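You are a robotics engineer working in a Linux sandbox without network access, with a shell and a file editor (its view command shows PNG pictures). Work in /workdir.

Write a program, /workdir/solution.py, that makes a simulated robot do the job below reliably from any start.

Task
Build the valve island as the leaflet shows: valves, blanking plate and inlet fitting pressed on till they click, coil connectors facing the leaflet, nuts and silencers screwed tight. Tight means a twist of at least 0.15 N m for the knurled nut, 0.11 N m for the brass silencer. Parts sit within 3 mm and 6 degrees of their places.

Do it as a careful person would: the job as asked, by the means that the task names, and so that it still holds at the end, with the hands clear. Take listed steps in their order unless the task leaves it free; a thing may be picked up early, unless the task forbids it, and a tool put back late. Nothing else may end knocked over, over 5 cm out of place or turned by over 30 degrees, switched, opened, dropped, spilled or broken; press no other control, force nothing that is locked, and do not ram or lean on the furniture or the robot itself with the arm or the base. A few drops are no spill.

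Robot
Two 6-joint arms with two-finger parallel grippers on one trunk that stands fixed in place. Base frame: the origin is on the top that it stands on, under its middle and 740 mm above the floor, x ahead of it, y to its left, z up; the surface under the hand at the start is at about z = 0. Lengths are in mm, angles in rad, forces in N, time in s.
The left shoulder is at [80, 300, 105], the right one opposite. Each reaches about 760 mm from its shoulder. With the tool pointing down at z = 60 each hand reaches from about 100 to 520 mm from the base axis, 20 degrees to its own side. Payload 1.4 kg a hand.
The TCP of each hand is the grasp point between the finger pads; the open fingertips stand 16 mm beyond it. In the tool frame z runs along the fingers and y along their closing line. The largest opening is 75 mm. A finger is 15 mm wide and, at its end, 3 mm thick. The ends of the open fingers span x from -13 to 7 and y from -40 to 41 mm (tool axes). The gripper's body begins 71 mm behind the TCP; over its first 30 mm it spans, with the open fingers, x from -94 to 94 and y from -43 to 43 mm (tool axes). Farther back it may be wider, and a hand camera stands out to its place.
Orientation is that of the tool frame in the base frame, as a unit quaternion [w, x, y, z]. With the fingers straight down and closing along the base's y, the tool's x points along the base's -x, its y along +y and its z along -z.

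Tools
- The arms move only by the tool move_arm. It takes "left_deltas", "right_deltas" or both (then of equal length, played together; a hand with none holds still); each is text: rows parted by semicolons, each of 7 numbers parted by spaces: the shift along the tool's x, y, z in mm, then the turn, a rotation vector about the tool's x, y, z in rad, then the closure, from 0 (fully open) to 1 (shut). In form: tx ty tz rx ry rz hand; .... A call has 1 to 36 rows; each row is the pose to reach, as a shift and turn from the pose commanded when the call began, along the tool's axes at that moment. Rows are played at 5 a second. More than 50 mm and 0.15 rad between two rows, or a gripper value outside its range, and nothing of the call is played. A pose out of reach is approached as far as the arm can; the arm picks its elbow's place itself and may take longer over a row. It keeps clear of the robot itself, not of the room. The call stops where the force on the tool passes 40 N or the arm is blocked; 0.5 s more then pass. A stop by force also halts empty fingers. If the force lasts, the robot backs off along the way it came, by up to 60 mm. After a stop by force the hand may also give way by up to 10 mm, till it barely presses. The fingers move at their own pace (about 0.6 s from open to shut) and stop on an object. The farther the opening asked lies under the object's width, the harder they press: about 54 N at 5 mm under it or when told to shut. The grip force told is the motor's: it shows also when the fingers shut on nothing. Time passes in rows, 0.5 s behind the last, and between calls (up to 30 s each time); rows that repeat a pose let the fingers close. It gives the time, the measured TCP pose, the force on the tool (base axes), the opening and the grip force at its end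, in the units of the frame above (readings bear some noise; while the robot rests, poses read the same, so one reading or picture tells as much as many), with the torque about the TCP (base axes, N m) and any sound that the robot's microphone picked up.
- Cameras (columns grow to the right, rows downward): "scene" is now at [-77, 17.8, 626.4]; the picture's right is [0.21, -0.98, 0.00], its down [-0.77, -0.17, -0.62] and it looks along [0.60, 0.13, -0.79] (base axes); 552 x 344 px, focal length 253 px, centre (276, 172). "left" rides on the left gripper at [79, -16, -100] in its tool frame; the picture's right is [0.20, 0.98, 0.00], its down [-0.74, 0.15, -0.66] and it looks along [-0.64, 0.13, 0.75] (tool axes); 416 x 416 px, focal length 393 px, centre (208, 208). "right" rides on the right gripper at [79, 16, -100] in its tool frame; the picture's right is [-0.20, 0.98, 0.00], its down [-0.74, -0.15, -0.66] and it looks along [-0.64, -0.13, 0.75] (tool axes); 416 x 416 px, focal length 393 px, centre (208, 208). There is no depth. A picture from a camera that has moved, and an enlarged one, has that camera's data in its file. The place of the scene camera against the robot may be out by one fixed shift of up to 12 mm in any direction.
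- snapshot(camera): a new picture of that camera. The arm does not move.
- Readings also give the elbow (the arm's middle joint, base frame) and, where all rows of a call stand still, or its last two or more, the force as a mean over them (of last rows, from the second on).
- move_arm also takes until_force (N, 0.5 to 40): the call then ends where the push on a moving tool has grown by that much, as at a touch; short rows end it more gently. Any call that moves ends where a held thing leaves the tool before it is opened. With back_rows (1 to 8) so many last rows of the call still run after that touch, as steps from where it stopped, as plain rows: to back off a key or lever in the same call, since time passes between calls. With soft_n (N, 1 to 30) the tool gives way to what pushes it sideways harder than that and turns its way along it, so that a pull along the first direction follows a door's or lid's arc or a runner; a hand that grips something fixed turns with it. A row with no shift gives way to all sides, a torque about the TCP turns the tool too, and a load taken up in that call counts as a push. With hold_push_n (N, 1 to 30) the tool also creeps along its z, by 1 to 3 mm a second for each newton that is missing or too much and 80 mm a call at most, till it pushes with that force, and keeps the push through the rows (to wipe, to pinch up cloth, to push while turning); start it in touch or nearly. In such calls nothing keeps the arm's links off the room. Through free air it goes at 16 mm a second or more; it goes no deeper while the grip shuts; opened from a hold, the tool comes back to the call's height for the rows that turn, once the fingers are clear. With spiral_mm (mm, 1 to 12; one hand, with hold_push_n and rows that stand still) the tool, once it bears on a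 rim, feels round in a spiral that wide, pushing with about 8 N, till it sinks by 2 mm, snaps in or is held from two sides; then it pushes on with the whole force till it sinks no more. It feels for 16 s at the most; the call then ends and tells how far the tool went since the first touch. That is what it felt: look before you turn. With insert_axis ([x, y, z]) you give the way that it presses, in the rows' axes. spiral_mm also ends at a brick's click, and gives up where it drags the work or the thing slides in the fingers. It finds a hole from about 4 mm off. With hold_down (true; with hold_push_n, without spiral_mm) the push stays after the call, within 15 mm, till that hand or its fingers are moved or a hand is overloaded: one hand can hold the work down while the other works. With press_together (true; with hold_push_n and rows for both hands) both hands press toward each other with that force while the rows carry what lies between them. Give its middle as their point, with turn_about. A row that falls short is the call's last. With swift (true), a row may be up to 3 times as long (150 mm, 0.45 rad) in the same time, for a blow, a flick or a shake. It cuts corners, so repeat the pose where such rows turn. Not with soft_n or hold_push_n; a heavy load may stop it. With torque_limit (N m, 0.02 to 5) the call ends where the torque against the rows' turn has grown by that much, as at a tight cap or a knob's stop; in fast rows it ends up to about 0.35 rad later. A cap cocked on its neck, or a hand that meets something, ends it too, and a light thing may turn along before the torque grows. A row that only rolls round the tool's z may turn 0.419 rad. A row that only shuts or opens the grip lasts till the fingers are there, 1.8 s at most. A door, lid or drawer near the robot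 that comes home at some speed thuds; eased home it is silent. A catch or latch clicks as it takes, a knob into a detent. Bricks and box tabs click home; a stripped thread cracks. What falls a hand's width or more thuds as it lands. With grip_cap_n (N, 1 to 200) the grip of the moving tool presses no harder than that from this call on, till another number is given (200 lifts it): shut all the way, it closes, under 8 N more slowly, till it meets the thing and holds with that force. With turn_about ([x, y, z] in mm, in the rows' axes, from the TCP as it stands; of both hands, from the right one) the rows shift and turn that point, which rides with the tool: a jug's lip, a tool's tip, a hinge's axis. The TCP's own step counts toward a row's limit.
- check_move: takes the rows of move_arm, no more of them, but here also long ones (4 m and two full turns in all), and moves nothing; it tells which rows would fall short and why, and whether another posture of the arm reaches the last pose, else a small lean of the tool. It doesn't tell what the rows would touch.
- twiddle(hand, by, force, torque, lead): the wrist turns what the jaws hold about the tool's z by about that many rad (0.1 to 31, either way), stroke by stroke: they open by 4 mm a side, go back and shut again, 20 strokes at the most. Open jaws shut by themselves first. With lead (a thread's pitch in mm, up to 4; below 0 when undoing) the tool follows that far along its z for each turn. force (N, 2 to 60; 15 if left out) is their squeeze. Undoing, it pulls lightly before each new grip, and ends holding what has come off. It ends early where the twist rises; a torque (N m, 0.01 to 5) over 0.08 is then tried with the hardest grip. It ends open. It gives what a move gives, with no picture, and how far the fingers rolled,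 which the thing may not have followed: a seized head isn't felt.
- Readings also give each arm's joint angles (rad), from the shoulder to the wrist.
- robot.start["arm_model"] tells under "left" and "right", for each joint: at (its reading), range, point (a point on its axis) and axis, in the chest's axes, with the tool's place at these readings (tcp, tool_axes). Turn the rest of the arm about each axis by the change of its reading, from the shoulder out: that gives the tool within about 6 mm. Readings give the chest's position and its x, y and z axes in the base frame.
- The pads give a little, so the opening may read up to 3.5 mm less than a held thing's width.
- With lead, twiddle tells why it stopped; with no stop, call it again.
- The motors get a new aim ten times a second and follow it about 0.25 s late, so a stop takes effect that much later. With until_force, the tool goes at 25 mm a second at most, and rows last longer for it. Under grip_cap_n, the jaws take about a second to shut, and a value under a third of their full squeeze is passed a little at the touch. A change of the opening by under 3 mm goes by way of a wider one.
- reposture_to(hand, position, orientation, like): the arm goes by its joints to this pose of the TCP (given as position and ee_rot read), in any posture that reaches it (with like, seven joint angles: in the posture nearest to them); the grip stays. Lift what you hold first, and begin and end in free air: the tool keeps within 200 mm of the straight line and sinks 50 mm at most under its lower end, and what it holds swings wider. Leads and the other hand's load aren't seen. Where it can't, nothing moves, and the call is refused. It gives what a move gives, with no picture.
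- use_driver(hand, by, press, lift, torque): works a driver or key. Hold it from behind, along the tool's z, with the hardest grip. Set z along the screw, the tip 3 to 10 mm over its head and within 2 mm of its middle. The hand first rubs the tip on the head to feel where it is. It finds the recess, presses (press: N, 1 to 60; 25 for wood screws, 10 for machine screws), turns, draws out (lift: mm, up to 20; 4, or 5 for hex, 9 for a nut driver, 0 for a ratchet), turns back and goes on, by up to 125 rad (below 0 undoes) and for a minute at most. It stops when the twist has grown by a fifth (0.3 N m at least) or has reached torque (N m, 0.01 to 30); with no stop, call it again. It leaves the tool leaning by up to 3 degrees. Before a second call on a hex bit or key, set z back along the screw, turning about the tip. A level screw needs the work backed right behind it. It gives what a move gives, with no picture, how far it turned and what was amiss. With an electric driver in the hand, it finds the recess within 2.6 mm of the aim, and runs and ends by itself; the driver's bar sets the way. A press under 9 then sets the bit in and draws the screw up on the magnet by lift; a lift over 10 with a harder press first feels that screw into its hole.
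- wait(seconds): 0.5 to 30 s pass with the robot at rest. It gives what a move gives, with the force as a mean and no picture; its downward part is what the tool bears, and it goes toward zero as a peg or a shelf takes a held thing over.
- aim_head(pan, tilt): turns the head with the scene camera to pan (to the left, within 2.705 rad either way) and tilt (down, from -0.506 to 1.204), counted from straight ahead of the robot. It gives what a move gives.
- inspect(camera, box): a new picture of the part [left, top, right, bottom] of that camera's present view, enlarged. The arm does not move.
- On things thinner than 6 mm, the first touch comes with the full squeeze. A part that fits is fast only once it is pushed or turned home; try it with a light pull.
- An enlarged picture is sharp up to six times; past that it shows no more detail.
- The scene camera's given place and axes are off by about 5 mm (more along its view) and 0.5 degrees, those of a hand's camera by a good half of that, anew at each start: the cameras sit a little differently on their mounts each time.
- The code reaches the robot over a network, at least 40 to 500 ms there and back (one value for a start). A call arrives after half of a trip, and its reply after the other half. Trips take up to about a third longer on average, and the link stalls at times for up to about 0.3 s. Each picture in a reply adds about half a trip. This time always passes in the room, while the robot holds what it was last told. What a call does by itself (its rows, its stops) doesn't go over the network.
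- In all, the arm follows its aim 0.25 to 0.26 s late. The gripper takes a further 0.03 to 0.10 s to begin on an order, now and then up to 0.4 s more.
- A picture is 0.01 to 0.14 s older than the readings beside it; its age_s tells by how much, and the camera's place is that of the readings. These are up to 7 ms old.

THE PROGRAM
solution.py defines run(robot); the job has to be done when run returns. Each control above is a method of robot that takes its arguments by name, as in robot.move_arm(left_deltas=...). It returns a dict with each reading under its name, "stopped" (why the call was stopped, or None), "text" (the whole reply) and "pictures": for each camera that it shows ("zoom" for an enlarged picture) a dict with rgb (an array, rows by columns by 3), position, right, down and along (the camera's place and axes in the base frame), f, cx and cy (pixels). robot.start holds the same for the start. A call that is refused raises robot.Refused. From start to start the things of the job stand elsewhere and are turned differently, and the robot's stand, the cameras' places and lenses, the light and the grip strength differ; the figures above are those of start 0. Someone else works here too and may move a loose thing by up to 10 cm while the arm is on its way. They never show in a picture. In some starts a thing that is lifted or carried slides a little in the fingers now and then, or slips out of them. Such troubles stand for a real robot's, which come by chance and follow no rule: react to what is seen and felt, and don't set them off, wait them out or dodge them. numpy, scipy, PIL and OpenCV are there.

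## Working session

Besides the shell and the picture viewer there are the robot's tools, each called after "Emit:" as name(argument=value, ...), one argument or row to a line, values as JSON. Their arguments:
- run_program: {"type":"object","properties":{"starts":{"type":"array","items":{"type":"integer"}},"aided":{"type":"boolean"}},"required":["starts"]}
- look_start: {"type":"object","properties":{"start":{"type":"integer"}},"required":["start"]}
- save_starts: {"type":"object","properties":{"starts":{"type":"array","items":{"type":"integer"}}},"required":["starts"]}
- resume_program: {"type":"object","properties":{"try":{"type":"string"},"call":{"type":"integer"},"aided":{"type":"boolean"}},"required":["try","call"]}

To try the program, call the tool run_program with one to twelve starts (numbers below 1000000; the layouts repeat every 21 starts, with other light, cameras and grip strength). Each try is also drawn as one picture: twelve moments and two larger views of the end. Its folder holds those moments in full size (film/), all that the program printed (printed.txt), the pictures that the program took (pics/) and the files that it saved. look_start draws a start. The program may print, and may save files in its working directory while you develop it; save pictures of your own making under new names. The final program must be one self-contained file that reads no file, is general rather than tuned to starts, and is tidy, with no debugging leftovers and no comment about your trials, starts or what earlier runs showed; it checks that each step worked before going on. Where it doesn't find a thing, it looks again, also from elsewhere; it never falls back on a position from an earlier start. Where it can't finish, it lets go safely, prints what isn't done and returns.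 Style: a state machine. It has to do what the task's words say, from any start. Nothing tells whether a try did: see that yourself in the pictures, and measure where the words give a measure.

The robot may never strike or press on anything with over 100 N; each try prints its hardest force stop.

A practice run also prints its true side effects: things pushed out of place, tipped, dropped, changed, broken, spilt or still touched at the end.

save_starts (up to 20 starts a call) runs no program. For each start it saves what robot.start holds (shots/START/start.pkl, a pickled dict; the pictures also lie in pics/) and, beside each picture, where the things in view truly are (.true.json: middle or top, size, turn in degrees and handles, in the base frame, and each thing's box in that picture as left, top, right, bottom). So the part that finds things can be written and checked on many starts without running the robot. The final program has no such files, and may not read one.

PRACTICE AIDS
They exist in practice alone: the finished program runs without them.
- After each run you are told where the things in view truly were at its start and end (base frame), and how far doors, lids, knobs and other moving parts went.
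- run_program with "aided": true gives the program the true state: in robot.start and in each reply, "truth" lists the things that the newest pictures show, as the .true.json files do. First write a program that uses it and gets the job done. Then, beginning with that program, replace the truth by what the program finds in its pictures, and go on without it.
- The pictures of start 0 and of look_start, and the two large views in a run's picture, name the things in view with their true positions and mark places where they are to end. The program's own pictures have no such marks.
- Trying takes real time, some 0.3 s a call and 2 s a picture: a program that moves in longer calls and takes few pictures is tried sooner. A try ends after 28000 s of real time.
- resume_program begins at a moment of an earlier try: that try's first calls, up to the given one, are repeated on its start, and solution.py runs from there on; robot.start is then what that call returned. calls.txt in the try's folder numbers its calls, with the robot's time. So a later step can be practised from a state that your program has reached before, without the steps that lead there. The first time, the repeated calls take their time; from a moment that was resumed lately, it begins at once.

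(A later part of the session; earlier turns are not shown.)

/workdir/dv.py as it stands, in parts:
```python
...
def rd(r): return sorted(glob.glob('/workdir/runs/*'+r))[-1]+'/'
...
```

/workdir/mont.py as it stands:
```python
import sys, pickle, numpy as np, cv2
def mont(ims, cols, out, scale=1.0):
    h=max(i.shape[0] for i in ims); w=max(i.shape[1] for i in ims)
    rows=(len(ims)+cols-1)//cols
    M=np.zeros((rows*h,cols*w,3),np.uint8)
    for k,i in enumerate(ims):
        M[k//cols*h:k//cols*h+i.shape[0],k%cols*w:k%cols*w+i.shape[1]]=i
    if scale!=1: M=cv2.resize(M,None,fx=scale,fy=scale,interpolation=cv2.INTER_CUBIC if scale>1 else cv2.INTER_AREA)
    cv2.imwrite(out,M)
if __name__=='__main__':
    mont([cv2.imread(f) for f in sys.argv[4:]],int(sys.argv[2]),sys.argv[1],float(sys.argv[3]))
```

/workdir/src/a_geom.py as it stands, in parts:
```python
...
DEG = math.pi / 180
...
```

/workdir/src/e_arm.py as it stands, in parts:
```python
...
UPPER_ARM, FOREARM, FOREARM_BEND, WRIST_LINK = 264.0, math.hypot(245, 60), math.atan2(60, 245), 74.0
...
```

```bash
cd /workdir; cat x_sysid.py; cat t16.py; cat build.py devtail.py; cat ed.py lg tm.py
```

```text
def _sysid(job):
    A=job.arm; rng=np.random.default_rng(int(abs(A.told[0,3])*10)); az=-A.sign*60*DEG; D=[]
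    for r,tilt in ((150,0),(250,0),(350,12),(450,32),(530,45),(620,60)):
        home=A.joints_for(pose(pointing_down(az,tilt*DEG)@rz(rng.uniform(-1,1)),A.foot+rz(az)@[r,0,125]))
        A.follow([home])
        for i in range(48):
            q=A.q; a=A.aim; s=np.where(np.abs(home-q)>1.5*DEG,np.sign(home-q),rng.choice([-1,1],6))
            if i%2: s[2]=-s[1]
            on=rng.random(6)<(.55 if i%4 else 1); kind='PPPRPQ'[i%6]
            if kind=='P':
                k=PULSE_FLOOR*rng.uniform(.8,1.3,6)+rng.uniform(0,1.3,6)*DEG; rows=[k,(k-PULSE_FLOOR).clip(0)/1.8]
            elif kind=='Q':
                k=FRICTION_LAG*rng.uniform(.9,1.4,6)+rng.uniform(0,.8,6)*DEG; rows=[k,k,(k-FRICTION_LAG).clip(0)]
            else:
                d=rng.uniform(.1,2.5,6)*DEG; n=rng.integers(1,6); rows=[FRICTION_LAG*.85+d*(j+1)/n for j in range(n)]; rows+=[rows[-1],d]
            path=[q+s*on*x for x in rows]; ok=A.play(path)
            D.append((r,kind,q,a,np.array(path),A.q,ok))
            if A.tool[2,3]<95: A.follow([home])
    pickle.dump(D,open('sys.pkl','wb'))
Job.read_leaflet=_sysid
from dv import *
W=300; im=np.full((3*W,6*W,3),255,'u1'); cols=[(255,0,0),(200,160,0),(0,160,0),(0,180,220),(0,0,255),(200,0,200)]
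for si,s in enumerate((0,9,12,2)):
    D=pickle.load(open(rd('029_start%d'%s)+'sys.pkl','rb'))
    for r,kind,q,a,path,q1,ok in D:
        row='PQR'.index(kind); k=(path[-2]-q)/DEG; m=(q1-q)/DEG
        for j in range(6):
            if abs(k[j])>1e-6:
                u=(int(j*W+10+abs(k[j])*75),int(row*W+W-20-m[j]*np.sign(k[j])*100)); cv2.drawMarker(im,u,cols[[150,250,350,450,530,620].index(r)],[0,1,3,5][si],5)
for row in range(3):
    for j in range(6):
        for g in range(4): cv2.line(im,(j*W+10+g*75,row*W),(j*W+10+g*75,row*W+W-20),(200,200,200) if g else (0,0,0)); cv2.line(im,(j*W+10,row*W+W-20-g*100 if g<3 else row*W+W-20),(j*W+W,row*W+W-20-g*100 if g<3 else row*W+W-20),(200,200,200))
cv2.imwrite('tmp/a.png',im)
"""build.py final | build.py [-r try call [STATE]] [-x 'stop expression'] [-f extra.py]"""
import sys,glob,re
a=sys.argv[1:]; s=''.join(open(f).read() for f in sorted(glob.glob('/workdir/src/*.py')))
if a==['final']:
    s=''.join(l for l in s.splitlines(True) if not re.match(r'\s*(trace|show|checkpoint)\(',l))
else:
    def opt(k):
        if k not in a: return []
        r=a[a.index(k)+1:]; return r[:next((i for i,x in enumerate(r) if x in('-r','-x','-f')),len(r))]
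    r=opt('-r'); s+=open('/workdir/devtail.py').read()
    s+='RESUME = %r\ndef HOOK(job, state): return %s\n'%(r and [r[0],int(r[1]),*r[2:]],(opt('-x') or ['False'])[0])
    for f in opt('-f'): s+=open(f).read()
compile(s,'solution.py','exec'); open('/workdir/solution.py','w').write(s)


# ---------------- development only ----------------
import os, pickle, time, traceback, sys
_LOG = []; _S = {'n': 0, 'pic': 0, 't': 0, 'rec': []}
def _fmt(a):
    if isinstance(a, (float, np.floating)): return '%.2f' % a
    if isinstance(a, np.ndarray): return '[' + ' '.join('%.1f' % v for v in a.ravel()) + ']'
    if isinstance(a, (list, tuple)): return '(' + ' '.join(map(_fmt, a)) + ')'
    return str(a)
def trace(*a):
    if not _LOG: _LOG.append(open('log.txt', 'w'))
    print(*map(_fmt, a), file=_LOG[0], flush=True)
def d6(d): return np.r_[d[:3], d[3:] / DEG]
def show(name, pic, items, covers=()):
    im = (pic.rgb[..., ::-1] * 1.2).clip(0, 255).astype('u1').copy()
    for shape, T in items:
        for u in pic.project(apply(T, edge_points(shape, T, pic, covers)[0])):
            cv2.circle(im, (int(u[0] * 16), int(u[1] * 16)), 10, (0, 255, 0), -1, cv2.LINE_AA, 4)
    t = '%d %s' % (_S['n'], name)
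    cv2.putText(im, t, (3, 14), 0, .45, (0, 0, 0), 3); cv2.putText(im, t, (3, 14), 0, .45, (0, 255, 255), 1)
    cv2.imwrite('o%04d_%s.jpg' % (_S['n'], name), im)
    _dump({'name': name, 'png': cv2.imencode('.png', pic.rgb)[1], 'f': pic.f, 'middle': pic.middle, 'camera': pic.camera,
           'poses': [T for _, T in items], 'kinds': [next((k for k in SHAPES if SHAPES[k] is s), None) for s, _ in items],
           'tool': _S['job'].arm.tool, 'width': _S['job'].arm.width, 'truth': _S.get('truth')}, 'r%04d_%s.pkl' % (_S['n'], name))
def _named():
    g = globals(); d = {k: v for k, v in g.items() if isinstance(v, (Shape, type)) and getattr(v, '__module__', __name__) == Shape.__module__ or k in ('Thread', 'State')}
    d.update({'S_' + k: v for k, v in SHAPES.items()}); d['robot'] = _S.get('robot'); return d
def _dump(o, fn):
    ids = {id(v): k for k, v in _named().items() if v is not None}
    with open(fn, 'wb') as f:
        class P(pickle.Pickler):
            def persistent_id(s, x): return ids.get(id(x))
        P(f).dump(o)
def _load(fn):
    d = _named()
    class U(pickle.Unpickler):
        def persistent_load(s, k): return d[k]
    return U(open(fn, 'rb')).load()
class _Stop(BaseException): pass
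class _Spy:
    def __init__(s, robot): s._r = robot; s.start = robot.start; s.Refused = robot.Refused
    def __getattr__(s, k):
        f = getattr(s._r, k)
        def g(**kw):
            _S['n'] += 1
            try: r = f(**kw)
            except s.Refused as e: trace('   #%d' % _S['n'], k, 'REFUSED', str(e)[:200]); raise
            if r.get('truth'): _S['truth'] = r['truth']
            _S['t'] = r.get('time_s', _S['t'])
            if k not in ('snapshot', 'inspect'):
                h = kw.get('hand') or ('right' if 'right_deltas' in kw else 'left')
                x = ' | '.join(l for l in r['text'].split('\n') if not l.startswith(('right_', 'left_', 'chest', 'head', 'time_s', 'stops so far')) and 'joints allow' not in l)
                trace('   #%d' % _S['n'], k, kw.get(h + '_deltas', '').count(';') + 1, 't', r.get('time_s'), 'F', r.get(h + '_ft_force'), 'M', r.get(h + '_moment'), 'w', r.get(h + '_gripper_width'), r.get(h + '_grasp_force'), r.get(h + '_position'))
                if x.strip(): trace('  !%d' % _S['n'], x[:300])
            return r
        return g
def checkpoint(job, state):
    _S['job'] = job; job.head.whole._tones = None
    trace('==', _S['n'], 't%d' % _S['t'], state.name, job.slot or '')
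    _dump((job, state.name), 'c%04d.pkl' % _S['n'])
    if HOOK(job, state): raise _Stop()
def run(robot):
    robot = _S['robot'] = _Spy(robot)
    try:
        if RESUME:
            d = '/workdir/runs/%s/' % RESUME[0]
            robot.start = pickle.load(open(d + 'start.pkl', 'rb')); _S['n'] = RESUME[1]
            job, name = _load(d + 'c%04d.pkl' % RESUME[1]); state = State[RESUME[2] if len(RESUME) > 2 else name]
        else:
            job, state = Job(robot), State.FIND_MANIFOLD
        pickle.dump(robot.start, open('start.pkl', 'wb')); _S['job'] = job
        job.run(state)
    except _Stop: trace('stopped by hook')
    except Exception: trace(traceback.format_exc()); print(traceback.format_exc()[-300:])
def sub(fn,a,b):
    import glob
    fn=glob.glob('/workdir/src/%s_*'%fn)[0] if len(fn)==1 else '/workdir/'+fn
    s=open(fn).read(); assert s.count(a)>=1,(fn,a); open(fn,'w').write(s.replace(a,b))
def between(fn,a,b,new):
    """replace from the start of a up to (not including) b"""
    import glob
    fn=glob.glob('/workdir/src/%s_*'%fn)[0] if len(fn)==1 else '/workdir/'+fn
    s=open(fn).read(); i=s.index(a); j=s.index(b,i+1) if b else len(s); open(fn,'w').write(s[:i]+new+s[j:])
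#!/bin/bash
# lg RUN [from call] [lines]
d=$(ls -d /workdir/runs/*$1|tail -1); awk -v n=${2:-0} '/^== /{on=($2>=n)} on' $d/log.txt | grep -v "^   #\|^  ![0-9]* stops so far.*N$" | head -${3:-200} | cut -c1-170
import os,sys,glob
d=sorted(glob.glob('/workdir/runs/*'+sys.argv[1]))[-1]; L=[l.split() for l in open(d+'/log.txt') if l.startswith('==')]
tot={}
for a,b in zip(L,L[1:]):
    r=os.path.getmtime(d+'/c%04d.pkl'%int(b[1]))-os.path.getmtime(d+'/c%04d.pkl'%int(a[1])); x=tot.setdefault(a[3],[0,0,0,0])
    x[0]+=1; x[1]+=int(b[1])-int(a[1]); x[2]+=int(b[2][1:])-int(a[2][1:]); x[3]+=r
for k,v in tot.items(): print(k,'n %d calls %d sim %d real %d'%tuple(v))
```

```bash
cd /workdir; cat src/c_parts.py src/d_fit.py
```

```text
# ----------------------------------------------------------------------------------------------------------
# The things of the job. A part's frame lies in the middle of its underside.
# ----------------------------------------------------------------------------------------------------------

DECK = 40.0
STATIONS = -115.0 + 46.0 * np.arange(5)
EXHAUSTS, INLET = (-165.0, 165.0), 118.0
STEM_Y, COIL_HOLE_Y = 19.1, -6.0
VALVE_COLOURS = ("blue", "red", "green", "yellow")


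def manifold_shape():
    """Its x runs along it and its y toward the leaflet."""
    solids, marks = [box(-185, 185, -38, 38, 6, DECK, "steel")], []
    for x in STATIONS:
        marks.append((rectangle(x - 12.5, x + 12.5, -34, 34, DECK + 0.3), "black"))
        marks += [(circle(2.5, DECK + 0.3, x, y, 12), "steel") for y in (-9, 0, 9)]
        solids += [drum(r, DECK + 5, DECK + 7.2, "steel", x, y, r - 1.25, 12) for y, r in ((-20, 4), (20, 2.75))]
    for x in (*EXHAUSTS, INLET):
        marks += [(circle(5.25, DECK, x), "black"), (rectangle(x - 14, x + 14, -31.5, -22.5, DECK), "white")]
    return Shape(solids, marks)


def valve_shape(colour):
    return Shape([box(-12.9, 12.9, -35, 35, 0.4, 28, colour, 0.6), box(-12.9, 12.9, -34.5, 1.8, 28, 34, colour, 0.6),
                  drum(4.35, 28, 55.8, "chrome", y=STEM_Y, n=16), drum(3.85, 55.8, 64.2, "chrome", y=STEM_Y, n=16),
                  drum(3.85, 64.2, 66, "chrome", y=STEM_Y, top=3, n=16)],
                 [(rectangle(-11, 11, -31.1, -22.8, 34.1), "white"), (circle(2.85, 34.3, 0, -8, 12), "black")])


MANIFOLD = manifold_shape()
SHAPES = {colour: valve_shape(colour) for colour in VALVE_COLOURS}
SHAPES["plate"] = Shape([box(-12.9, 12.9, -35, 35, 0.4, 16, "grey", 0.6)],
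                        [(rectangle(-11, 11, -31.1, -22.8, 16.1), "white")])
SHAPES["coil"] = Shape([box(-12, 12, -22, 10, 0, 28, "black", 1), box(-8.5, 8.5, 10, 22, 4, 24, "orange", 1.5)],
                       [(circle(4.8, 28, 0, COIL_HOLE_Y), "black")])
SHAPES["nut"] = Shape([drum(8, 0, 4, "steel"), drum(11.2, 4, 15.6, "steel")], [(circle(5.2, 16), "black")])
SHAPES["silencer"] = Shape([drum(4.5, 0, 9.5, "brass"), hexagon(18.2, 9.5, 17.2, "brass"),
                            drum(8.45, 17.2, 40.9, "bronze", top=8), drum(8, 40.9, 43, "bronze", top=6.5)])
SHAPES["fitting"] = Shape([drum(4.8, 1.5, 14.6, "chrome"), hexagon(17.5, 14.6, 20.7, "chrome"),
                           drum(8.83, 20.7, 36.5, "azure"), drum(8.3, 36.9, 39.7, "azure")],
                          [(circle(3.9, 40), "black")])
MAIN_COLOUR = {"plate": "grey", "coil": "black", "nut": "steel", "silencer": "bronze", "fitting": "azure",
               **{colour: colour for colour in VALVE_COLOURS}}
COUNTS = {kind: {"coil": 4, "nut": 4, "silencer": 2}.get(kind, 1) for kind in SHAPES}
ROUND = ("nut", "silencer", "fitting")

MANIFOLD_BASE, OUTLETS = Shape([box(-208, 208, -32, 32, 0, 9, "black")]), Shape([box(-135, 89, -53, -38, 12, 32, "blue")])
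RACK = Shape([box(-73, 73, -15, 15, 0, 26, "steel")], [(circle(5.75, 26, x), "black") for x in (-44, 0, 44)])
SHEET, SHEET_SLOPE = Shape([box(-210, 210, 0, 298, -1, 0)]), 60 * DEG
EASEL = Shape([Solid(*([(x, y, z), (x, 195, z), (x, 195, 266), (x, 148, 266)] for x in (-210, 210)), colour)
               for y, z, colour in ((-2, 0, "white"), (20, 39, "any"))])
POLE = Shape([drum(50, 0, 12, n=12), box(-33, 33, -33, 33, 12, 75),
              Solid(circle(20, 0, n=8), circle(18, 560, -150, n=8))])


@functools.lru_cache(maxsize=None)
def rest_poses(kind):
    """The ways in which a part can lie on the table with its middle over the origin; upright comes first."""
    ups = [(0, 0, 1), (1, 0, 0), (0, 0.51, -0.86) if kind in VALVE_COLOURS else (0, 1e-6, -1)]
    ups += [] if kind in ROUND else [(-1, 0, 0), (0, 1, 0), (0, -1, 0)]
    shape, turns = SHAPES[kind], [align(unit(np.array(up, float)), UP) for up in ups]
    return [pose(R, np.r_[-(R @ shape.centre)[:2], 0 if R[2, 2] == 1 else -lowest([(shape, pose(R))])]) for R in turns]


def finger_shape(width):
    """The fingers at this opening, in the tool's frame; the two tips come first."""
    def ring(side, z, inner, outer):
        return [(x, side * (width / 2 + y), z) for x, y in (*inner, *outer)]

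    tips, roots = [], []
    for side in (-1, 1):
        end = ring(side, 16, [(-4, -0.1), (7, -0.1)], [(5, 3.6), (-4, 3.6)])
        pad = ring(side, -11, [(-30.8, 0.5), (7, 0.5)], [(7, 7.7), (-22, 7.7)])
        root = ring(side, -60, [(-75, 0.5), (7, 0.5)], [(7, 26), (-65, 26)])
        tips.append(Solid(end, pad))
        roots.append(Solid(pad, root))
    return Shape(tips + roots)


GRIPPER = Shape([box(-99, 8, -43, 43, -92, -58), drum(32, -200, -92, x=-44, n=8)])
CAMERAS = {side: Shape([box(-13, 13, -14, 14, -15, 15).moved(pose(ry(-40 * DEG), (90, y, -115))),
                        Solid(rectangle(-17, -13, -12, 12, -136), rectangle(78, 88, y - 10, y + 10, -112))])
           for side, y in (("left", -18), ("right", 18))}
FOOT = Shape([box(-36, 36, -100, 100, 0, 8), drum(40, 8, 60, n=12), drum(58, 60, 140, n=12)])
LINKS = [Shape([box(-36, 36, -38, 38, -36, 264)]),
         Shape([box(-98, 45, -50, 50, -45, 90), box(-92, -28, -33, 33, 90, 278)]),
         Shape([box(-72, 34, -42, 42, -34, 108)])]


# ----------------------------------------------------------------------------------------------------------
# Pictures, and fitting a shape's edges to them
# ----------------------------------------------------------------------------------------------------------

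TONES = np.array([[0.33, 0.34, 0.33], [1.0, 0, -1.0], [-0.5, 1.0, -0.5]], np.float32).T


class Picture:
    """A picture, and its camera's pose in whatever frame the shapes are fitted in."""

    def __init__(self, data, camera=None):
        self.rgb, self.f = np.ascontiguousarray(data["rgb"]), float(data["f"])
        self.middle = np.array([data["cx"], data["cy"]]) - 0.5
        self.size = np.array(self.rgb.shape[1::-1])
        if camera is None:
            u, _, v = np.linalg.svd(np.array([data["right"], data["down"], data["along"]]).T)
            camera = pose(u @ v, data["position"])
        self.camera = camera
        self._tones = None

    @property
    def eye(self):
        return self.camera[:3, 3]

    @property
    def tones(self):
        """Logarithmic brightness and two colour differences, so that edges count alike in light and shade."""
        if self._tones is None:
            tones = np.log(self.rgb.astype(np.float32) + 14) @ TONES
            self._tones = np.dstack([cv2.GaussianBlur(tones[..., 0], (0, 0), 0.7),
                                     cv2.GaussianBlur(tones[..., 1:], (0, 0), 1.1)])
        return self._tones

    def project(self, points):
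        local = (np.asarray(points, float) - self.eye) @ self.camera[:3, :3]
        return self.middle + self.f * local[..., :2] / np.maximum(local[..., 2:], 1.0)

    def rays(self, pixels):
        xy = (np.asarray(pixels, float) - self.middle) / self.f
        return np.concatenate([xy, np.ones_like(xy[..., :1])], -1) @ self.camera[:3, :3].T

    def on_level(self, pixels, z):
        rays = self.rays(pixels)
        return self.eye + rays * ((z - self.eye[2]) / np.minimum(rays[..., 2:], -1e-3))

    def shows(self, pixels, margin=0):
        return ((pixels >= margin) & (pixels <= self.size - 1 - margin)).all(-1)

    def scale(self, point):
        """Pixels to the mm at a point."""
        return self.f / max((point - self.eye) @ self.camera[:3, 2], 30.0)

    def reduced(self, factor):
        rgb = cv2.resize(self.rgb, None, fx=factor, fy=factor, interpolation=cv2.INTER_AREA)
        cx, cy = (self.middle + 0.5) * factor
        return Picture({"rgb": rgb, "f": self.f * factor, "cx": cx, "cy": cy}, self.camera)


def sample(image, pixels):
    return cv2.remap(image, np.asarray(pixels, np.float32), None, cv2.INTER_LINEAR, borderMode=cv2.BORDER_REPLICATE)


def edge_points(shape, T, picture, covers=(), spacing=5.0):
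    """Points on the edges that the picture should show, and the edges' directions, in the shape's frame.

    covers: (shape, pose, margin) of the things that may be in the way.
    """
    eye = apply(inv(T), picture.eye)
    edges = shape.seen_edges(eye)
    way = edges[:, 1] - edges[:, 0]
    nearest = np.clip(np.sum((eye - edges[:, 0]) * way, 1) / np.sum(way * way, 1), 0, 1)
    sight = edges[:, 0] + nearest[:, None] * way - eye
    share = norm(np.cross(way, unit(sight))) * picture.f / norm(sight) / spacing
    ends = np.cumsum(share)
    stops = np.arange(0.5, ends[-1])
    which = np.searchsorted(ends, stops)
    points = edges[which, 1] - way[which] * ((ends[which] - stops) / share[which])[:, None]
    keep = picture.shows(picture.project(apply(T, points)), 3)
    points, which = points[keep], which[keep]
    keep = ~shape.hides(points, eye, -0.08)
    for other, place, margin in covers:
        keep &= ~other.hides(apply(inv(place) @ T, points), apply(inv(place), picture.eye), margin)
    return points[keep] + edges[which[keep], 2], unit(way[which[keep]])


def edge_normals(picture, points, ways):
    pixels = picture.project(points)
    along = unit(picture.project(points + 0.1 * ways) - pixels)
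    return pixels, np.c_[-along[:, 1], along[:, 0]]


def find_steps(picture, pixels, normals, reach):
    """The three strongest steps in tone across each edge point: their offsets in pixels and their strengths."""
    across = np.arange(-reach - 2, reach + 3)
    line = pixels[:, None] + across[None, :, None] * normals[:, None]
    side = np.c_[normals[:, 1], -normals[:, 0]][:, None]
    profile = sum(sample(picture.tones, line + k * side) for k in (-1.6, 0, 1.6)) / 3
    step = norm(profile[:, 2:] - profile[:, :-2])
    before, here, after = step[:, :-2], step[:, 1:-1], step[:, 2:]
    strength = np.where((here >= before) & (here > after), here, 0)
    place = across[2:-2] + 0.5 * (before - after) / np.minimum(before - 2 * here + after, -1e-6)
    best = np.argsort(-strength, 1)[:, :3]
    return np.take_along_axis(place, best, 1), np.take_along_axis(strength, best, 1)


class Fit:
    """A fitted pose, the share of the edge points that found an edge, their number, and the pose's spread."""

    def __init__(self, T, support, count, spread):
        self.T, self.support, self.count, self.spread = T, support, count, spread


def fit_edges(shape, T, pictures, sigma, covers=(), reach=2.5, prior=None, rounds=5):
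    """Moves the pose T till the shape's edges lie on those of the pictures.

    sigma: the spread of the prior pose (three shifts, three turns), or its 6 x 6 inverse covariance.
    reach: how far, in mm, the edges may lie from where T puts them.
    """
    prior = T if prior is None else prior
    sigma = np.asarray(sigma, float)
    stiffness = sigma if sigma.ndim == 2 else np.diag(sigma ** -2.0)
    normal_matrix, support, count = stiffness, 0.0, 0
    for turn in range(rounds):
        views = []
        for picture in pictures:
            points, ways = edge_points(shape, T, picture, covers)
            if len(points) < 4:
                continue
            world = apply(T, points)
            pixels, normals = edge_normals(picture, world, ways @ T[:3, :3].T)
            scale = picture.scale(world.mean(0))
            fine = max(0.6, 0.1 * scale)
            width = fine * max(reach * scale / 2 / fine, 1) ** (1 - turn / max(rounds - 1, 1))
            places, strengths = find_steps(picture, pixels, normals, int(2.2 * width + 2))
            merit = np.clip((strengths - 0.02) / 0.06, 0, 1) * np.clip(strengths / 0.25, 0, 1) ** 0.5
            views.append((picture, points, pixels, normals, places, merit, width, fine))
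        if not views:
            break
        for _ in range(3):
            normal_matrix, gradient = stiffness.copy(), -stiffness @ offset(T, prior)
            found = count = 0
            for picture, points, pixels, normals, places, merit, width, fine in views:
                world = apply(T, points)
                now = picture.project(world)
                misses = places - np.sum((now - pixels) * normals, 1)[:, None]
                weights = merit / (1 + (misses / width) ** 2 / 2) ** 2
                pick = weights.argmax(1)[:, None]
                miss, weight = (np.take_along_axis(a, pick, 1)[:, 0] for a in (misses, weights))
                depth = (world - picture.eye) @ picture.camera[:3, 2]
                pull = np.c_[normals * picture.f, -np.sum(normals * (now - picture.middle), 1)]
                pull = pull @ picture.camera[:3, :3].T / depth[:, None]
                J = np.c_[pull, np.cross(world - T[:3, 3], pull)]
                found += np.sum((np.abs(miss) < 2 * fine) & (weight > 0.02))
                count += len(miss)
                weight = weight / (1.5 * width) ** 2
                normal_matrix += J.T @ (J * weight[:, None])
                gradient += J.T @ (weight * miss)
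            T = nudge(T, np.linalg.solve(normal_matrix, gradient))
            support = found / count
    return Fit(T, support, count, np.linalg.inv(normal_matrix))


def slide_scores(shape, T, picture, span, grain, covers=()):
    """How well the shape's edges meet the picture's when slid by up to span mm, in steps of about grain mm.

    Gives the scores and, for each, the slide in pixels.
    """
    points, ways = edge_points(shape, T, picture, covers, spacing=7.0)
    if len(points) < 10:
        return np.zeros((1, 1)), np.zeros((1, 1, 2))
    world = apply(T, points)
    pixels, normals = edge_normals(picture, world, ways @ T[:3, :3].T)
    scale = picture.scale(world.mean(0))
    k = max(1, int(round(grain * scale)))
    n = int(span * scale / k) + 1
    tones = picture.tones[:picture.size[1] // k * k, :picture.size[0] // k * k]
    small = cv2.resize(tones, tuple(picture.size // k), interpolation=cv2.INTER_AREA)
    gx, gy = (cv2.Sobel(small, cv2.CV_32F, *d, scale=0.25) for d in ((1, 0), (0, 1)))
    maps = []
    for a in np.arange(12) * math.pi / 12:
        across, along = norm(gx * math.cos(a) + gy * math.sin(a)), norm(gy * math.cos(a) - gx * math.sin(a))
        maps.append(np.pad(np.clip(across - 1.5 * along, 0, None) / (across + 0.15), n + 1))
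    bins = np.round(np.arctan2(normals[:, 1], normals[:, 0]) * 12 / math.pi).astype(int) % 12
    scores = np.zeros((2 * n + 1, 2 * n + 1), np.float32)
    for (u, v), b in zip(((pixels + 0.5) // k).astype(int) + 1, bins):
        scores += maps[b][v:v + 2 * n + 1, u:u + 2 * n + 1]
    steps = np.arange(-n, n + 1) * k
    return scores / len(points), np.dstack(np.meshgrid(steps, steps))


def swing(T, picture, point, slide):
    """T turned about the camera, so that a point moves in the picture by slide."""
    R = align(unit(point - picture.eye), unit(picture.rays(picture.project(point) + slide)))
    return pose(R, picture.eye - R @ picture.eye) @ T


def zoom_box(whole, points, margin):
    """The part of a camera's whole view that holds the points and a margin in mm, enlarged six times at most."""
    points = np.atleast_2d(points)
    pixels = whole.project(points)
    grow = margin * whole.scale(points.mean(0))
    low, high = (pixels.min(0) - grow).clip(0, whole.size), (pixels.max(0) + grow).clip(0, whole.size)
    half = whole.size / 2 * np.clip(((high - low) / whole.size).max(), 1 / 6, 1)
    centre = ((low + high) / 2).clip(half, whole.size - half)
    return [int(round(v)) for v in (*(centre - half), *(centre + half))]
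```

```bash
cd /workdir; cat dv.py | head -40; cat > t17.py <<'E'
from dv import *
np.set_printoptions(precision=2,suppress=True,linewidth=170)
def loads(q):
    lev=np.sin(np.cumsum(q[1:4])-[0,FOREARM_BEND,0]); return lev
for j in range(6):
  print('J',j+1)
  for kind in 'RQP':
    for r0 in (150,250,350,450,530,620):
        out=[]
        for sg in (1,-1):
            X=[]
            for si,s in enumerate((0,9,12,2)):
                D=pickle.load(open(rd('029_start%d'%s)+'sys.pkl','rb'))
                for r,kd,q,a,path,q1,ok in D:
                    k=(path[-2]-q)[j]/DEG; m=(q1-q)[j]/DEG
                    if kd==kind and r==r0 and k*sg>1e-6: X.append((abs(k),m*sg,si)); L=loads(q)
            X=np.array(X)
            if kind=='R':
                g=X[:,1]>.25; lag=(X[:,0]-X[:,1])[g]
                out.append('n%2d/%2d lag %.2f sd %.2f'%(g.sum(),len(X),np.median(lag),lag.std())+' '+str(np.array([np.median(lag[X[g,2]==i]) if (X[g,2]==i).any() else 0 for i in range(4)])))
            else:
                g=X[:,1]>.06
                if g.sum()<4: out.append('few'); continue
                c=np.polyfit(X[g,0],X[g,1],1); out.append('n%2d/%2d floor %.2f gain %.2f sd %.2f'%(g.sum(),len(X),-c[1]/c[0],1/c[0],(np.polyval(c,X[g,0])-X[g,1]).std()))
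        if j in(1,2,3) or r0 in (250,530): print(' ',kind,r0,L,' | '.join(out))
E
python3 t17.py
```

```text
"""offline access to the records of dev runs"""
import os; os.environ['OPENBLAS_NUM_THREADS']='1'
import glob
for _f in sorted(glob.glob('/workdir/src/*.py'))+['/workdir/devtail.py']: exec(compile(open(_f).read(),_f,'exec'))
np.set_printoptions(precision=2,suppress=True,linewidth=200)
from mont import mont
def trace(*a): print(*map(_fmt,a))
def show(*a): pass
class _R: Refused=KeyError
_S['robot']=_R
def rd(r): return sorted(glob.glob('/workdir/runs/*'+r))[-1]+'/'
def job(r,n): _R.start=pickle.load(open(rd(r)+'start.pkl','rb')); return _load(rd(r)+'c%04d.pkl'%n)[0]
def recf(fn):
    d=_load(fn); d['pic']=Picture({'rgb':cv2.imdecode(d['png'],1),'f':d['f'],'cx':d['middle'][0]+.5,'cy':d['middle'][1]+.5},d['camera']); return d
def rec(r,n): return recf(glob.glob(rd(r)+'r%04d_*'%n)[0])
def overlay(pic,items,covers=(),k=1,gain=1.2):
    im=cv2.resize((pic.rgb[...,::-1]*gain).clip(0,255).astype('u1'),None,fx=k,fy=k,interpolation=cv2.INTER_CUBIC)
    for it in items:
        pts,_=edge_points(it[0],it[1],pic,covers)
        for u in pic.project(apply(it[1],pts)):
            u=(u+.5)*k-.5
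            cv2.circle(im,(int(u[0]*16),int(u[1]*16)),10,it[2] if len(it)>2 else (0,255,0),-1,cv2.LINE_AA,4)
    return im
def label(im,t):
    cv2.putText(im,str(t),(3,14),0,.45,(0,0,0),3); cv2.putText(im,str(t),(3,14),0,.45,(0,255,255),1); return im
J 1
  R 250 [0.05 1.   0.01] n10/11 lag 0.39 sd 0.13 [0.4  0.44 0.3  0.25] | n 6/ 7 lag 0.40 sd 0.03 [0.   0.4  0.36 0.4 ]
  R 530 [0.48 0.99 0.65] n 9/10 lag 0.39 sd 0.10 [0.37 0.38 0.39 0.4 ] | n 5/ 7 lag 0.33 sd 0.10 [0.   0.32 0.45 0.22]
  Q 250 [ 0.06  1.   -0.02] n 8/ 8 floor 0.40 gain 1.07 sd 0.08 | n10/10 floor 0.37 gain 1.08 sd 0.10
  Q 530 [0.46 1.   0.69] n 7/ 9 floor 0.37 gain 1.05 sd 0.03 | n10/11 floor 0.38 gain 1.19 sd 0.07
  P 250 [0.06 1.   0.  ] n45/52 floor 0.43 gain 1.90 sd 0.10 | n41/47 floor 0.53 gain 1.62 sd 0.12
  P 530 [0.46 1.   0.7 ] n42/46 floor 0.56 gain 1.73 sd 0.09 | n43/48 floor 0.56 gain 1.51 sd 0.10
J 2
  R 150 [-0.26  1.   -0.09] n 9/ 9 lag 0.62 sd 0.16 [0.69 0.49 0.49 0.54] | n11/11 lag 0.64 sd 0.10 [0.7  0.7  0.61 0.63]
  R 250 [0.06 1.   0.01] n 7/ 8 lag 0.75 sd 0.20 [1.14 0.91 0.61 0.76] | n 8/ 9 lag 1.14 sd 0.20 [1.13 1.17 1.22 0.83]
  R 350 [0.27 1.   0.21] n 4/ 5 lag 0.96 sd 0.25 [1.27 1.05 0.58 0.86] | n 7/10 lag 1.37 sd 0.12 [1.24 1.53 1.37 1.28]
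  R 450 [0.33 1.   0.48] n 6/ 6 lag 1.08 sd 0.20 [1.1  1.19 0.89 1.05] | n 5/ 7 lag 1.45 sd 0.25 [0.   1.31 1.76 0.  ]
  R 530 [0.45 0.99 0.68] n 5/ 5 lag 1.23 sd 0.13 [1.27 1.11 0.96 0.  ] | n 9/14 lag 1.62 sd 0.15 [1.56 1.59 1.63 1.55]
  R 620 [0.64 0.98 0.82] n 2/ 4 lag 1.39 sd 0.04 [0.   1.39 0.   0.  ] | n 3/15 lag 1.97 sd 0.16 [2.14 0.   0.   1.85]
  Q 150 [-0.27  1.   -0.08] n 8/ 8 floor 0.66 gain 0.78 sd 0.22 | n 9/ 9 floor 0.77 gain 0.90 sd 0.16
  Q 250 [ 0.11  0.99 -0.09] n13/13 floor 0.59 gain 1.26 sd 0.19 | n 6/ 6 floor 1.20 gain 0.96 sd 0.10
  Q 350 [0.25 1.   0.23] n10/11 floor 0.99 gain 0.91 sd 0.22 | n 4/ 8 floor 1.32 gain 0.60 sd 0.06
  Q 450 [0.3  1.   0.53] n 4/ 4 floor 1.36 gain 0.44 sd 0.21 | n 5/ 9 floor 0.75 gain 6.62 sd 0.05
  Q 530 [0.45 0.99 0.64] n 6/ 7 floor 0.94 gain 2.08 sd 0.14 | few
  Q 620 [0.64 0.98 0.82] few | few
  P 150 [-0.26  1.   -0.09] n48/48 floor 0.85 gain 1.45 sd 0.12 | n45/45 floor 0.91 gain 1.56 sd 0.18
  P 250 [0.06 1.   0.  ] n30/30 floor 1.49 gain 1.02 sd 0.16 | n48/53 floor 1.64 gain 1.25 sd 0.15
  P 350 [0.26 1.   0.21] n42/44 floor 1.45 gain 1.41 sd 0.19 | n47/52 floor 1.93 gain 1.36 sd 0.16
  P 450 [0.31 0.99 0.48] n30/33 floor 1.74 gain 1.08 sd 0.17 | n37/56 floor 1.78 gain 2.08 sd 0.17
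  P 530 [0.46 1.   0.7 ] n31/40 floor 1.86 gain 1.05 sd 0.19 | n33/54 floor 1.57 gain 3.75 sd 0.13
  P 620 [0.64 0.98 0.82] n32/45 floor 1.84 gain 1.74 sd 0.24 | n20/53 floor 1.00 gain 10.76 sd 0.11
J 3
  R 150 [-0.29  1.   -0.12] n 9/ 9 lag 0.71 sd 0.15 [0.81 0.76 0.63 0.66] | n 6/ 7 lag 1.14 sd 0.14 [1.07 1.09 1.22 0.86]
  R 250 [0.06 1.   0.01] n11/11 lag 0.80 sd 0.19 [0.85 0.75 0.98 0.67] | n 8/10 lag 0.93 sd 0.17 [0.97 1.22 0.85 0.85]
  R 350 [0.24 1.   0.17] n13/13 lag 0.69 sd 0.24 [0.57 0.73 0.8  0.79] | n 4/ 6 lag 1.02 sd 0.16 [1.08 0.   0.73 1.05]
  R 450 [0.29 1.   0.52] n16/16 lag 0.88 sd 0.34 [1.33 0.74 1.04 0.87] | n 6/ 6 lag 0.91 sd 0.33 [0.43 1.34 0.96 0.86]
  R 530 [0.46 1.   0.68] n13/13 lag 0.90 sd 0.21 [0.94 0.97 0.9  0.72] | n 5/ 6 lag 0.77 sd 0.19 [0.77 0.89 0.73 0.  ]
  R 620 [0.62 0.99 0.84] n 7/ 9 lag 0.89 sd 0.17 [1.03 0.88 0.76 0.76] | n 3/ 6 lag 0.70 sd 0.16 [0.59 0.83 0.   0.  ]
  Q 150 [-0.28  1.   -0.11] n11/11 floor 0.97 gain 0.78 sd 0.17 | n 7/ 7 floor 1.23 gain 0.67 sd 0.09
  Q 250 [ 0.09  1.   -0.03] n 5/ 5 floor 0.97 gain 0.72 sd 0.13 | n 9/11 floor 0.12 gain 2.23 sd 0.21
  Q 350 [0.26 1.   0.21] n 5/ 5 floor 0.74 gain 0.99 sd 0.24 | n 9/10 floor 0.88 gain 1.16 sd 0.22
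  Q 450 [0.32 1.   0.5 ] n11/11 floor 0.95 gain 0.82 sd 0.36 | n 4/ 4 floor 1.28 gain 0.50 sd 0.17
  Q 530 [0.47 1.   0.69] n 6/ 6 floor 4.00 gain -1.55 sd 0.23 | n10/12 floor 0.97 gain 0.91 sd 0.20
  Q 620 [0.63 0.99 0.84] n11/11 floor 0.27 gain 1.53 sd 0.42 | n 5/ 8 floor 1.10 gain 0.63 sd 0.51
  P 150 [-0.27  1.   -0.09] n27/28 floor 1.22 gain 1.19 sd 0.10 | n52/61 floor 1.37 gain 1.45 sd 0.18
  P 250 [0.06 1.   0.  ] n39/39 floor 1.14 gain 1.33 sd 0.20 | n48/54 floor 1.25 gain 1.60 sd 0.19
  P 350 [0.26 1.   0.21] n23/24 floor 1.08 gain 1.25 sd 0.18 | n56/66 floor 1.23 gain 1.69 sd 0.21
  P 450 [0.31 0.99 0.49] n32/35 floor 1.23 gain 1.30 sd 0.30 | n48/56 floor 1.40 gain 1.45 sd 0.29
  P 530 [0.46 1.   0.7 ] n34/37 floor 1.17 gain 1.34 sd 0.29 | n36/47 floor 0.75 gain 2.58 sd 0.34
  P 620 [0.64 0.98 0.82] n30/32 floor -1.87 gain 4.64 sd 0.46 | n49/58 floor 1.22 gain 1.94 sd 0.25
J 4
  R 150 [-0.26  1.   -0.09] n 9/11 lag 0.66 sd 0.14 [0.66 0.44 0.89 0.66] | n 8/ 8 lag 0.58 sd 0.08 [0.61 0.54 0.49 0.65]
  R 250 [0.06 1.   0.05] n 8/ 9 lag 0.74 sd 0.20 [0.35 0.68 0.79 0.83] | n 8/ 8 lag 0.68 sd 0.15 [0.75 0.   0.67 0.69]
  R 350 [0.29 1.   0.15] n 8/ 8 lag 0.76 sd 0.15 [0.52 0.76 0.62 0.78] | n 7/ 8 lag 0.79 sd 0.22 [0.91 0.88 0.   0.53]
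  R 450 [0.31 1.   0.49] n 7/ 8 lag 0.76 sd 0.21 [0.47 0.75 0.76 0.91] | n 8/12 lag 0.91 sd 0.12 [1.16 0.86 0.91 1.06]
  R 530 [0.46 1.   0.7 ] n 8/ 8 lag 0.74 sd 0.19 [0.59 0.67 0.85 0.91] | n 9/10 lag 0.94 sd 0.32 [0.76 1.18 0.94 0.  ]
  R 620 [0.63 0.99 0.84] n 5/ 8 lag 0.54 sd 0.13 [0.68 0.75 0.51 0.  ] | n 5/ 5 lag 0.98 sd 0.10 [0.   0.98 0.83 1.03]
  Q 150 [-0.27  1.   -0.08] n 7/ 8 floor 0.69 gain 0.75 sd 0.10 | n 8/11 floor -1.82 gain 5.44 sd 0.11
  Q 250 [0.07 1.   0.02] n 9/ 9 floor 0.36 gain 1.59 sd 0.16 | n 5/ 5 floor 0.43 gain 1.72 sd 0.07
  Q 350 [0.25 1.   0.23] n 6/ 7 floor 0.70 gain 1.15 sd 0.27 | n 8/ 8 floor 0.38 gain 1.74 sd 0.07
  Q 450 [0.3  1.   0.53] n 8/10 floor 0.35 gain 2.51 sd 0.24 | n 9/11 floor 0.47 gain 2.30 sd 0.07
  Q 530 [0.47 1.   0.69] n 5/ 5 floor 0.41 gain 2.06 sd 0.07 | n 7/ 8 floor 5.02 gain -13.97 sd 0.20
  Q 620 [0.62 0.99 0.84] n 6/ 9 floor 0.47 gain 2.10 sd 0.17 | n 4/ 8 floor 1.28 gain -0.69 sd 0.03
  P 150 [-0.27  1.   -0.09] n47/49 floor 0.70 gain 1.93 sd 0.11 | n43/46 floor 0.58 gain 2.34 sd 0.12
  P 250 [0.06 1.   0.  ] n41/44 floor 0.77 gain 1.58 sd 0.14 | n39/43 floor 0.68 gain 2.02 sd 0.10
  P 350 [0.26 1.   0.2 ] n49/54 floor 0.56 gain 2.50 sd 0.15 | n41/43 floor 0.60 gain 2.23 sd 0.11
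  P 450 [0.31 0.99 0.48] n44/49 floor 0.67 gain 2.64 sd 0.16 | n36/44 floor 0.81 gain 2.23 sd 0.13
  P 530 [0.46 1.   0.7 ] n30/38 floor 0.50 gain 2.90 sd 0.18 | n34/48 floor 0.29 gain 4.26 sd 0.16
  P 620 [0.64 0.98 0.83] n38/54 floor 0.29 gain 5.01 sd 0.13 | n38/45 floor 0.30 gain 3.90 sd 0.17
J 5
  R 250 [0.06 1.   0.01] n 6/ 8 lag 0.70 sd 0.16 [0.   0.69 0.71 0.58] | n 8/ 9 lag 0.78 sd 0.09 [0.84 0.76 0.8  0.69]
  R 530 [0.44 1.   0.73] n10/10 lag 0.75 sd 0.13 [0.93 0.73 0.67 0.79] | n10/11 lag 0.70 sd 0.16 [0.81 0.69 0.82 0.61]
  Q 250 [ 0.05  1.   -0.02] n 8/ 8 floor 0.71 gain 1.37 sd 0.11 | n 7/ 9 floor 0.54 gain 1.52 sd 0.12
  Q 530 [0.48 0.99 0.63] n11/12 floor -0.10 gain 2.76 sd 0.12 | n11/11 floor 0.65 gain 1.18 sd 0.08
  P 250 [ 0.07  1.   -0.04] n45/50 floor 0.69 gain 2.26 sd 0.09 | n37/38 floor 0.73 gain 2.08 sd 0.07
  P 530 [0.46 1.   0.7 ] n39/46 floor 0.80 gain 1.99 sd 0.11 | n39/42 floor 0.64 gain 2.42 sd 0.10
J 6
  R 250 [0.09 1.   0.02] n 7/ 8 lag 0.74 sd 0.16 [0.69 0.75 0.69 0.74] | n 9/ 9 lag 0.75 sd 0.13 [0.71 0.67 0.79 0.76]
  R 530 [0.44 1.   0.73] n11/11 lag 0.87 sd 0.11 [0.63 0.76 0.88 0.87] | n 7/ 8 lag 0.63 sd 0.17 [0.64 0.   0.78 0.63]
  Q 250 [ 0.06  1.   -0.02] n 9/ 9 floor 0.07 gain 3.07 sd 0.12 | n 8/ 9 floor 0.49 gain 1.39 sd 0.07
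  Q 530 [0.44 1.   0.69] n 5/11 floor 0.28 gain 2.76 sd 0.07 | n 9/ 9 floor 0.73 gain 1.10 sd 0.12
  P 250 [0.06 1.   0.  ] n47/50 floor 0.97 gain 1.76 sd 0.12 | n35/39 floor 0.79 gain 1.95 sd 0.13
  P 530 [0.46 1.   0.67] n36/40 floor 0.82 gain 1.97 sd 0.10 | n47/51 floor 0.92 gain 1.84 sd 0.10
```

```bash
cd /workdir; d=$(ls -d runs/028*9); awk '/^== /{on=($4=="SCREW")} on' $d/log.txt | head -60 | cut -c1-190; python3 tm.py 028_start9; grep "^==" $d/log.txt
```

```text
== 127 t155 SCREW silencer
strokes 210.00 0.00
   #128 move_arm 1 t 157.80 F (-0.70 -0.90 0.20) M (0.02 -0.02 -0.02) w 28.80 0.10 (235.40 -105.60 99.40)
   #129 move_arm 30 t 164.50 F (0.40 0.30 0.20) M (0.02 0.00 0.00) w 28.80 0.00 (234.90 -115.20 113.20)
   #130 move_arm 5 t 166.00 F (-0.70 0.30 -0.40) M (0.01 0.05 -0.01) w 28.80 0.10 (234.00 -116.50 95.60)
   #131 move_arm 7 t 168.00 F (0.10 0.10 -0.50) M (-0.02 -0.01 -0.01) w 28.80 0.00 (234.00 -115.70 72.20)
   #132 move_arm 2 t 169.00 F (0.30 0.70 -0.10) M (-0.02 0.02 -0.01) w 28.80 0.00 (234.70 -114.70 68.00)
   #133 move_arm 2 t 170.00 F (-0.10 -0.70 -0.50) M (0.00 0.02 -0.03) w 28.80 0.10 (235.50 -113.90 72.40)
   #134 move_arm 2 t 171.00 F (0.10 -0.30 -0.20) M (-0.03 0.01 0.00) w 28.80 0.00 (234.60 -115.30 69.10)
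   #135 move_arm 2 t 172.00 F (-0.30 0.00 0.20) M (-0.01 0.02 0.04) w 28.80 0.00 (235.40 -113.80 71.00)
   #136 move_arm 2 t 173.00 F (-0.90 -0.80 -0.10) M (0.03 -0.04 0.01) w 15.60 23.80 (234.20 -115.40 71.00)
   #137 move_arm 32 t 180.10 F (0.00 -0.50 0.80) M (0.15 -0.20 0.01) w 15.60 24.70 (234.00 -104.80 70.70)
stroke 0.01 15.60 [-0.6 -0.8 0.3 -0.2 0.2 0.9]
   #138 move_arm 1 t 181.30 F (-0.40 -0.80 0.50) M (-0.02 0.01 -0.01) w 28.60 0.00 (233.90 -104.90 70.70)
   #139 move_arm 32 t 188.30 F (1.00 0.60 -0.60) M (-0.03 0.02 -0.02) w 28.60 0.10 (234.40 -116.20 68.80)
   #140 move_arm 2 t 189.30 F (-0.60 -0.60 0.30) M (-0.03 0.00 -0.02) w 28.60 0.10 (235.20 -114.70 68.90)
   #141 move_arm 2 t 190.40 F (0.90 -0.10 0.40) M (0.04 0.01 -0.04) w 15.80 23.80 (234.90 -115.60 68.60)
   #142 move_arm 32 t 197.40 F (-1.50 -0.70 -0.10) M (0.16 -0.17 0.04) w 15.60 24.20 (232.70 -103.60 68.50)
stroke 0.04 15.60 [-2.0 0.4 -0.9 0.3 0.3 0.7]
   #143 move_arm 1 t 198.70 F (-0.50 -0.40 0.20) M (-0.02 -0.05 0.01) w 28.80 0.00 (232.90 -103.70 68.50)
   #144 move_arm 32 t 205.70 F (0.30 0.20 0.60) M (-0.04 -0.01 -0.05) w 28.80 0.10 (234.50 -115.50 67.50)
   #145 move_arm 2 t 206.70 F (-0.10 0.10 0.10) M (0.11 -0.05 0.05) w 15.80 23.30 (234.90 -115.50 67.60)
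   #146 move_arm 32 t 213.60 F (-0.80 -0.30 0.20) M (0.13 -0.15 0.02) w 15.80 25.00 (233.30 -103.70 67.50)
stroke 0.02 15.80 [-1.3 0.3 -0.9 0.1 0.3 0.9]
   #147 move_arm 1 t 214.90 F (-0.20 0.70 0.00) M (0.00 0.01 0.00) w 28.80 0.00 (233.10 -103.50 67.40)
   #148 move_arm 32 t 221.90 F (1.20 -0.40 -0.10) M (-0.02 -0.01 0.00) w 28.80 0.00 (234.80 -115.40 66.40)
   #149 move_arm 2 t 222.90 F (-0.50 -0.80 1.00) M (-0.02 0.05 0.02) w 15.80 23.80 (235.20 -115.60 66.60)
   #150 move_arm 32 t 229.90 F (-0.90 -0.20 -0.30) M (0.17 -0.20 0.03) w 15.80 25.00 (232.90 -103.50 66.70)
stroke 0.03 15.80 [-1.7 0.5 -0.8 0.3 0.3 0.9]
   #151 move_arm 1 t 231.20 F (1.00 -0.50 -0.60) M (0.01 -0.01 0.01) w 28.80 0.00 (232.70 -103.30 66.70)
   #152 move_arm 32 t 238.20 F (0.50 0.30 -0.30) M (-0.02 0.01 0.00) w 28.80 0.00 (234.50 -116.30 65.80)
   #153 move_arm 2 t 239.10 F (-0.80 0.10 0.00) M (0.00 -0.01 0.00) w 28.80 0.00 (234.70 -115.20 65.60)
   #154 move_arm 2 t 240.10 F (0.30 -0.40 0.70) M (0.15 -0.06 -0.01) w 15.80 24.10 (234.80 -115.70 65.70)
   #155 move_arm 32 t 247.20 F (-0.40 0.30 -1.50) M (0.07 -0.05 0.16) w 15.60 24.70 (233.40 -104.70 66.10)
stroke 0.16 15.60 [-1.1 -0.7 -0.8 -0.1 -0.1 1.5]
   #156 move_arm 1 t 248.50 F (0.10 -0.60 0.40) M (0.01 -0.03 0.03) w 28.80 0.10 (233.50 -104.30 66.10)
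   #157 move_arm 32 t 255.40 F (0.40 0.80 0.40) M (0.00 -0.02 -0.02) w 28.80 0.00 (235.30 -116.20 65.50)
   #158 move_arm 2 t 256.40 F (-0.10 -0.30 -0.60) M (0.01 0.01 -0.01) w 28.80 0.10 (235.20 -114.60 65.50)
   #159 move_arm 2 t 257.40 F (-0.40 -0.10 -0.40) M (0.00 -0.03 -0.03) w 15.80 23.20 (234.80 -115.60 65.60)
   #160 move_arm 32 t 264.40 F (-0.70 0.10 0.00) M (0.02 -0.07 0.12) w 15.60 24.90 (233.50 -104.40 66.60)
stroke 0.12 15.60 [-1.0 -0.4 -0.2 -0.1 -0.3 1.6]
   #161 move_arm 1 t 265.70 F (-0.10 -0.90 -0.40) M (0.04 -0.01 -0.02) w 29.80 0.00 (233.40 -104.20 66.60)
   #162 move_arm 32 t 272.70 F (0.70 0.20 0.30) M (-0.04 -0.01 -0.04) w 29.80 0.00 (235.00 -117.00 65.20)
   #163 move_arm 2 t 273.70 F (0.10 0.40 -0.50) M (-0.01 -0.01 0.01) w 29.80 0.10 (234.90 -114.90 65.10)
   #164 move_arm 2 t 274.70 F (-0.20 -0.40 0.10) M (0.02 0.00 -0.05) w 15.80 23.80 (234.40 -115.60 65.80)
   #165 move_arm 32 t 281.70 F (0.90 -0.80 1.30) M (-0.01 -0.05 0.16) w 15.60 24.40 (235.50 -107.10 66.40)
stroke 0.16 15.60 [1.2 -3.2 -0.4 -0.9 -0.8 1.6]
   #166 move_arm 1 t 283.00 F (0.00 0.00 -0.50) M (-0.03 0.02 0.05) w 28.60 0.00 (235.20 -106.50 66.50)
   #167 move_arm 32 t 289.90 F (0.30 -0.10 0.10) M (-0.05 -0.02 -0.03) w 28.60 0.10 (235.30 -117.00 64.60)
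   #168 move_arm 2 t 290.90 F (-0.60 -1.00 0.50) M (0.04 -0.02 -0.01) w 28.60 0.00 (235.50 -113.60 67.50)
   #169 move_arm 2 t 291.90 F (0.40 0.10 -0.70) M (0.03 0.01 -0.01) w 28.60 0.00 (234.00 -115.20 63.40)
   #170 move_arm 2 t 292.90 F (0.60 0.00 0.50) M (-0.01 -0.04 0.03) w 28.60 0.10 (235.00 -114.50 66.40)
   #171 move_arm 2 t 293.90 F (0.10 -0.10 0.10) M (-0.02 -0.01 -0.03) w 15.80 24.30 (234.60 -115.60 66.40)
   #172 move_arm 32 t 300.90 F (-0.20 0.20 1.80) M (0.10 -0.06 0.13) w 15.60 24.60 (233.70 -104.70 67.10)
stroke 0.13 15.60 [-0.8 -0.7 0.2 -0.1 -0.0 1.8]
   #173 move_arm 1 t 302.20 F (-0.40 0.30 -0.20) M (-0.02 0.00 -0.02) w 28.80 0.00 (233.60 -104.50 67.20)
   #174 move_arm 32 t 309.20 F (0.90 0.70 -0.30) M (-0.05 0.02 -0.04) w 28.80 0.10 (234.70 -116.70 64.60)
   #175 move_arm 2 t 310.30 F (-0.40 -1.20 -0.20) M (0.02 -0.01 0.00) w 28.80 0.00 (234.90 -113.90 66.80)
   #176 move_arm 2 t 311.20 F (-1.10 -0.50 1.50) M (-0.03 0.02 -0.02) w 15.60 23.90 (234.30 -115.40 67.10)
   #177 move_arm 32 t 318.30 F (0.50 -1.00 2.10) M (0.03 -0.07 0.19) w 15.60 24.90 (234.50 -105.40 67.50)
FIND_MANIFOLD n 1 calls 8 sim 7 real 14
READ_LEAFLET n 1 calls 4 sim 2 real 5
SURVEY n 1 calls 35 sim 26 real 68
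CALIBRATE n 1 calls 11 sim 18 real 28
CHOOSE n 6 calls 0 sim 0 real 0
EXAMINE n 4 calls 8 sim 20 real 32
FETCH n 3 calls 44 sim 57 real 80
SET_DOWN n 1 calls 8 sim 16 real 28
INSERT n 2 calls 39 sim 40 real 76
SEAT n 2 calls 8 sim 20 real 34
VERIFY n 3 calls 6 sim 0 real 6
SCREW n 2 calls 95 sim 294 real 417
== 0 t0 FIND_MANIFOLD 
== 8 t7 READ_LEAFLET 
== 12 t9 SURVEY 
== 47 t35 CALIBRATE 
== 58 t53 CHOOSE 
== 58 t53 EXAMINE silencer
== 60 t60 CHOOSE silencer
== 60 t60 FETCH red valve
== 77 t86 SET_DOWN red valve
== 85 t102 EXAMINE red valve
== 87 t106 CHOOSE red valve
== 87 t106 EXAMINE silencer
== 89 t110 CHOOSE silencer
== 89 t110 FETCH silencer
== 102 t126 INSERT silencer
== 121 t145 SEAT silencer
== 125 t155 VERIFY silencer
== 127 t155 SCREW silencer
== 184 t338 VERIFY silencer
== 186 t338 CHOOSE silencer
== 186 t338 EXAMINE silencer
== 188 t343 CHOOSE silencer
== 188 t343 FETCH silencer
== 202 t358 INSERT silencer
== 222 t379 SEAT silencer
== 226 t389 VERIFY silencer
== 228 t389 SCREW silencer
== 266 t500 RECOVER silencer
```

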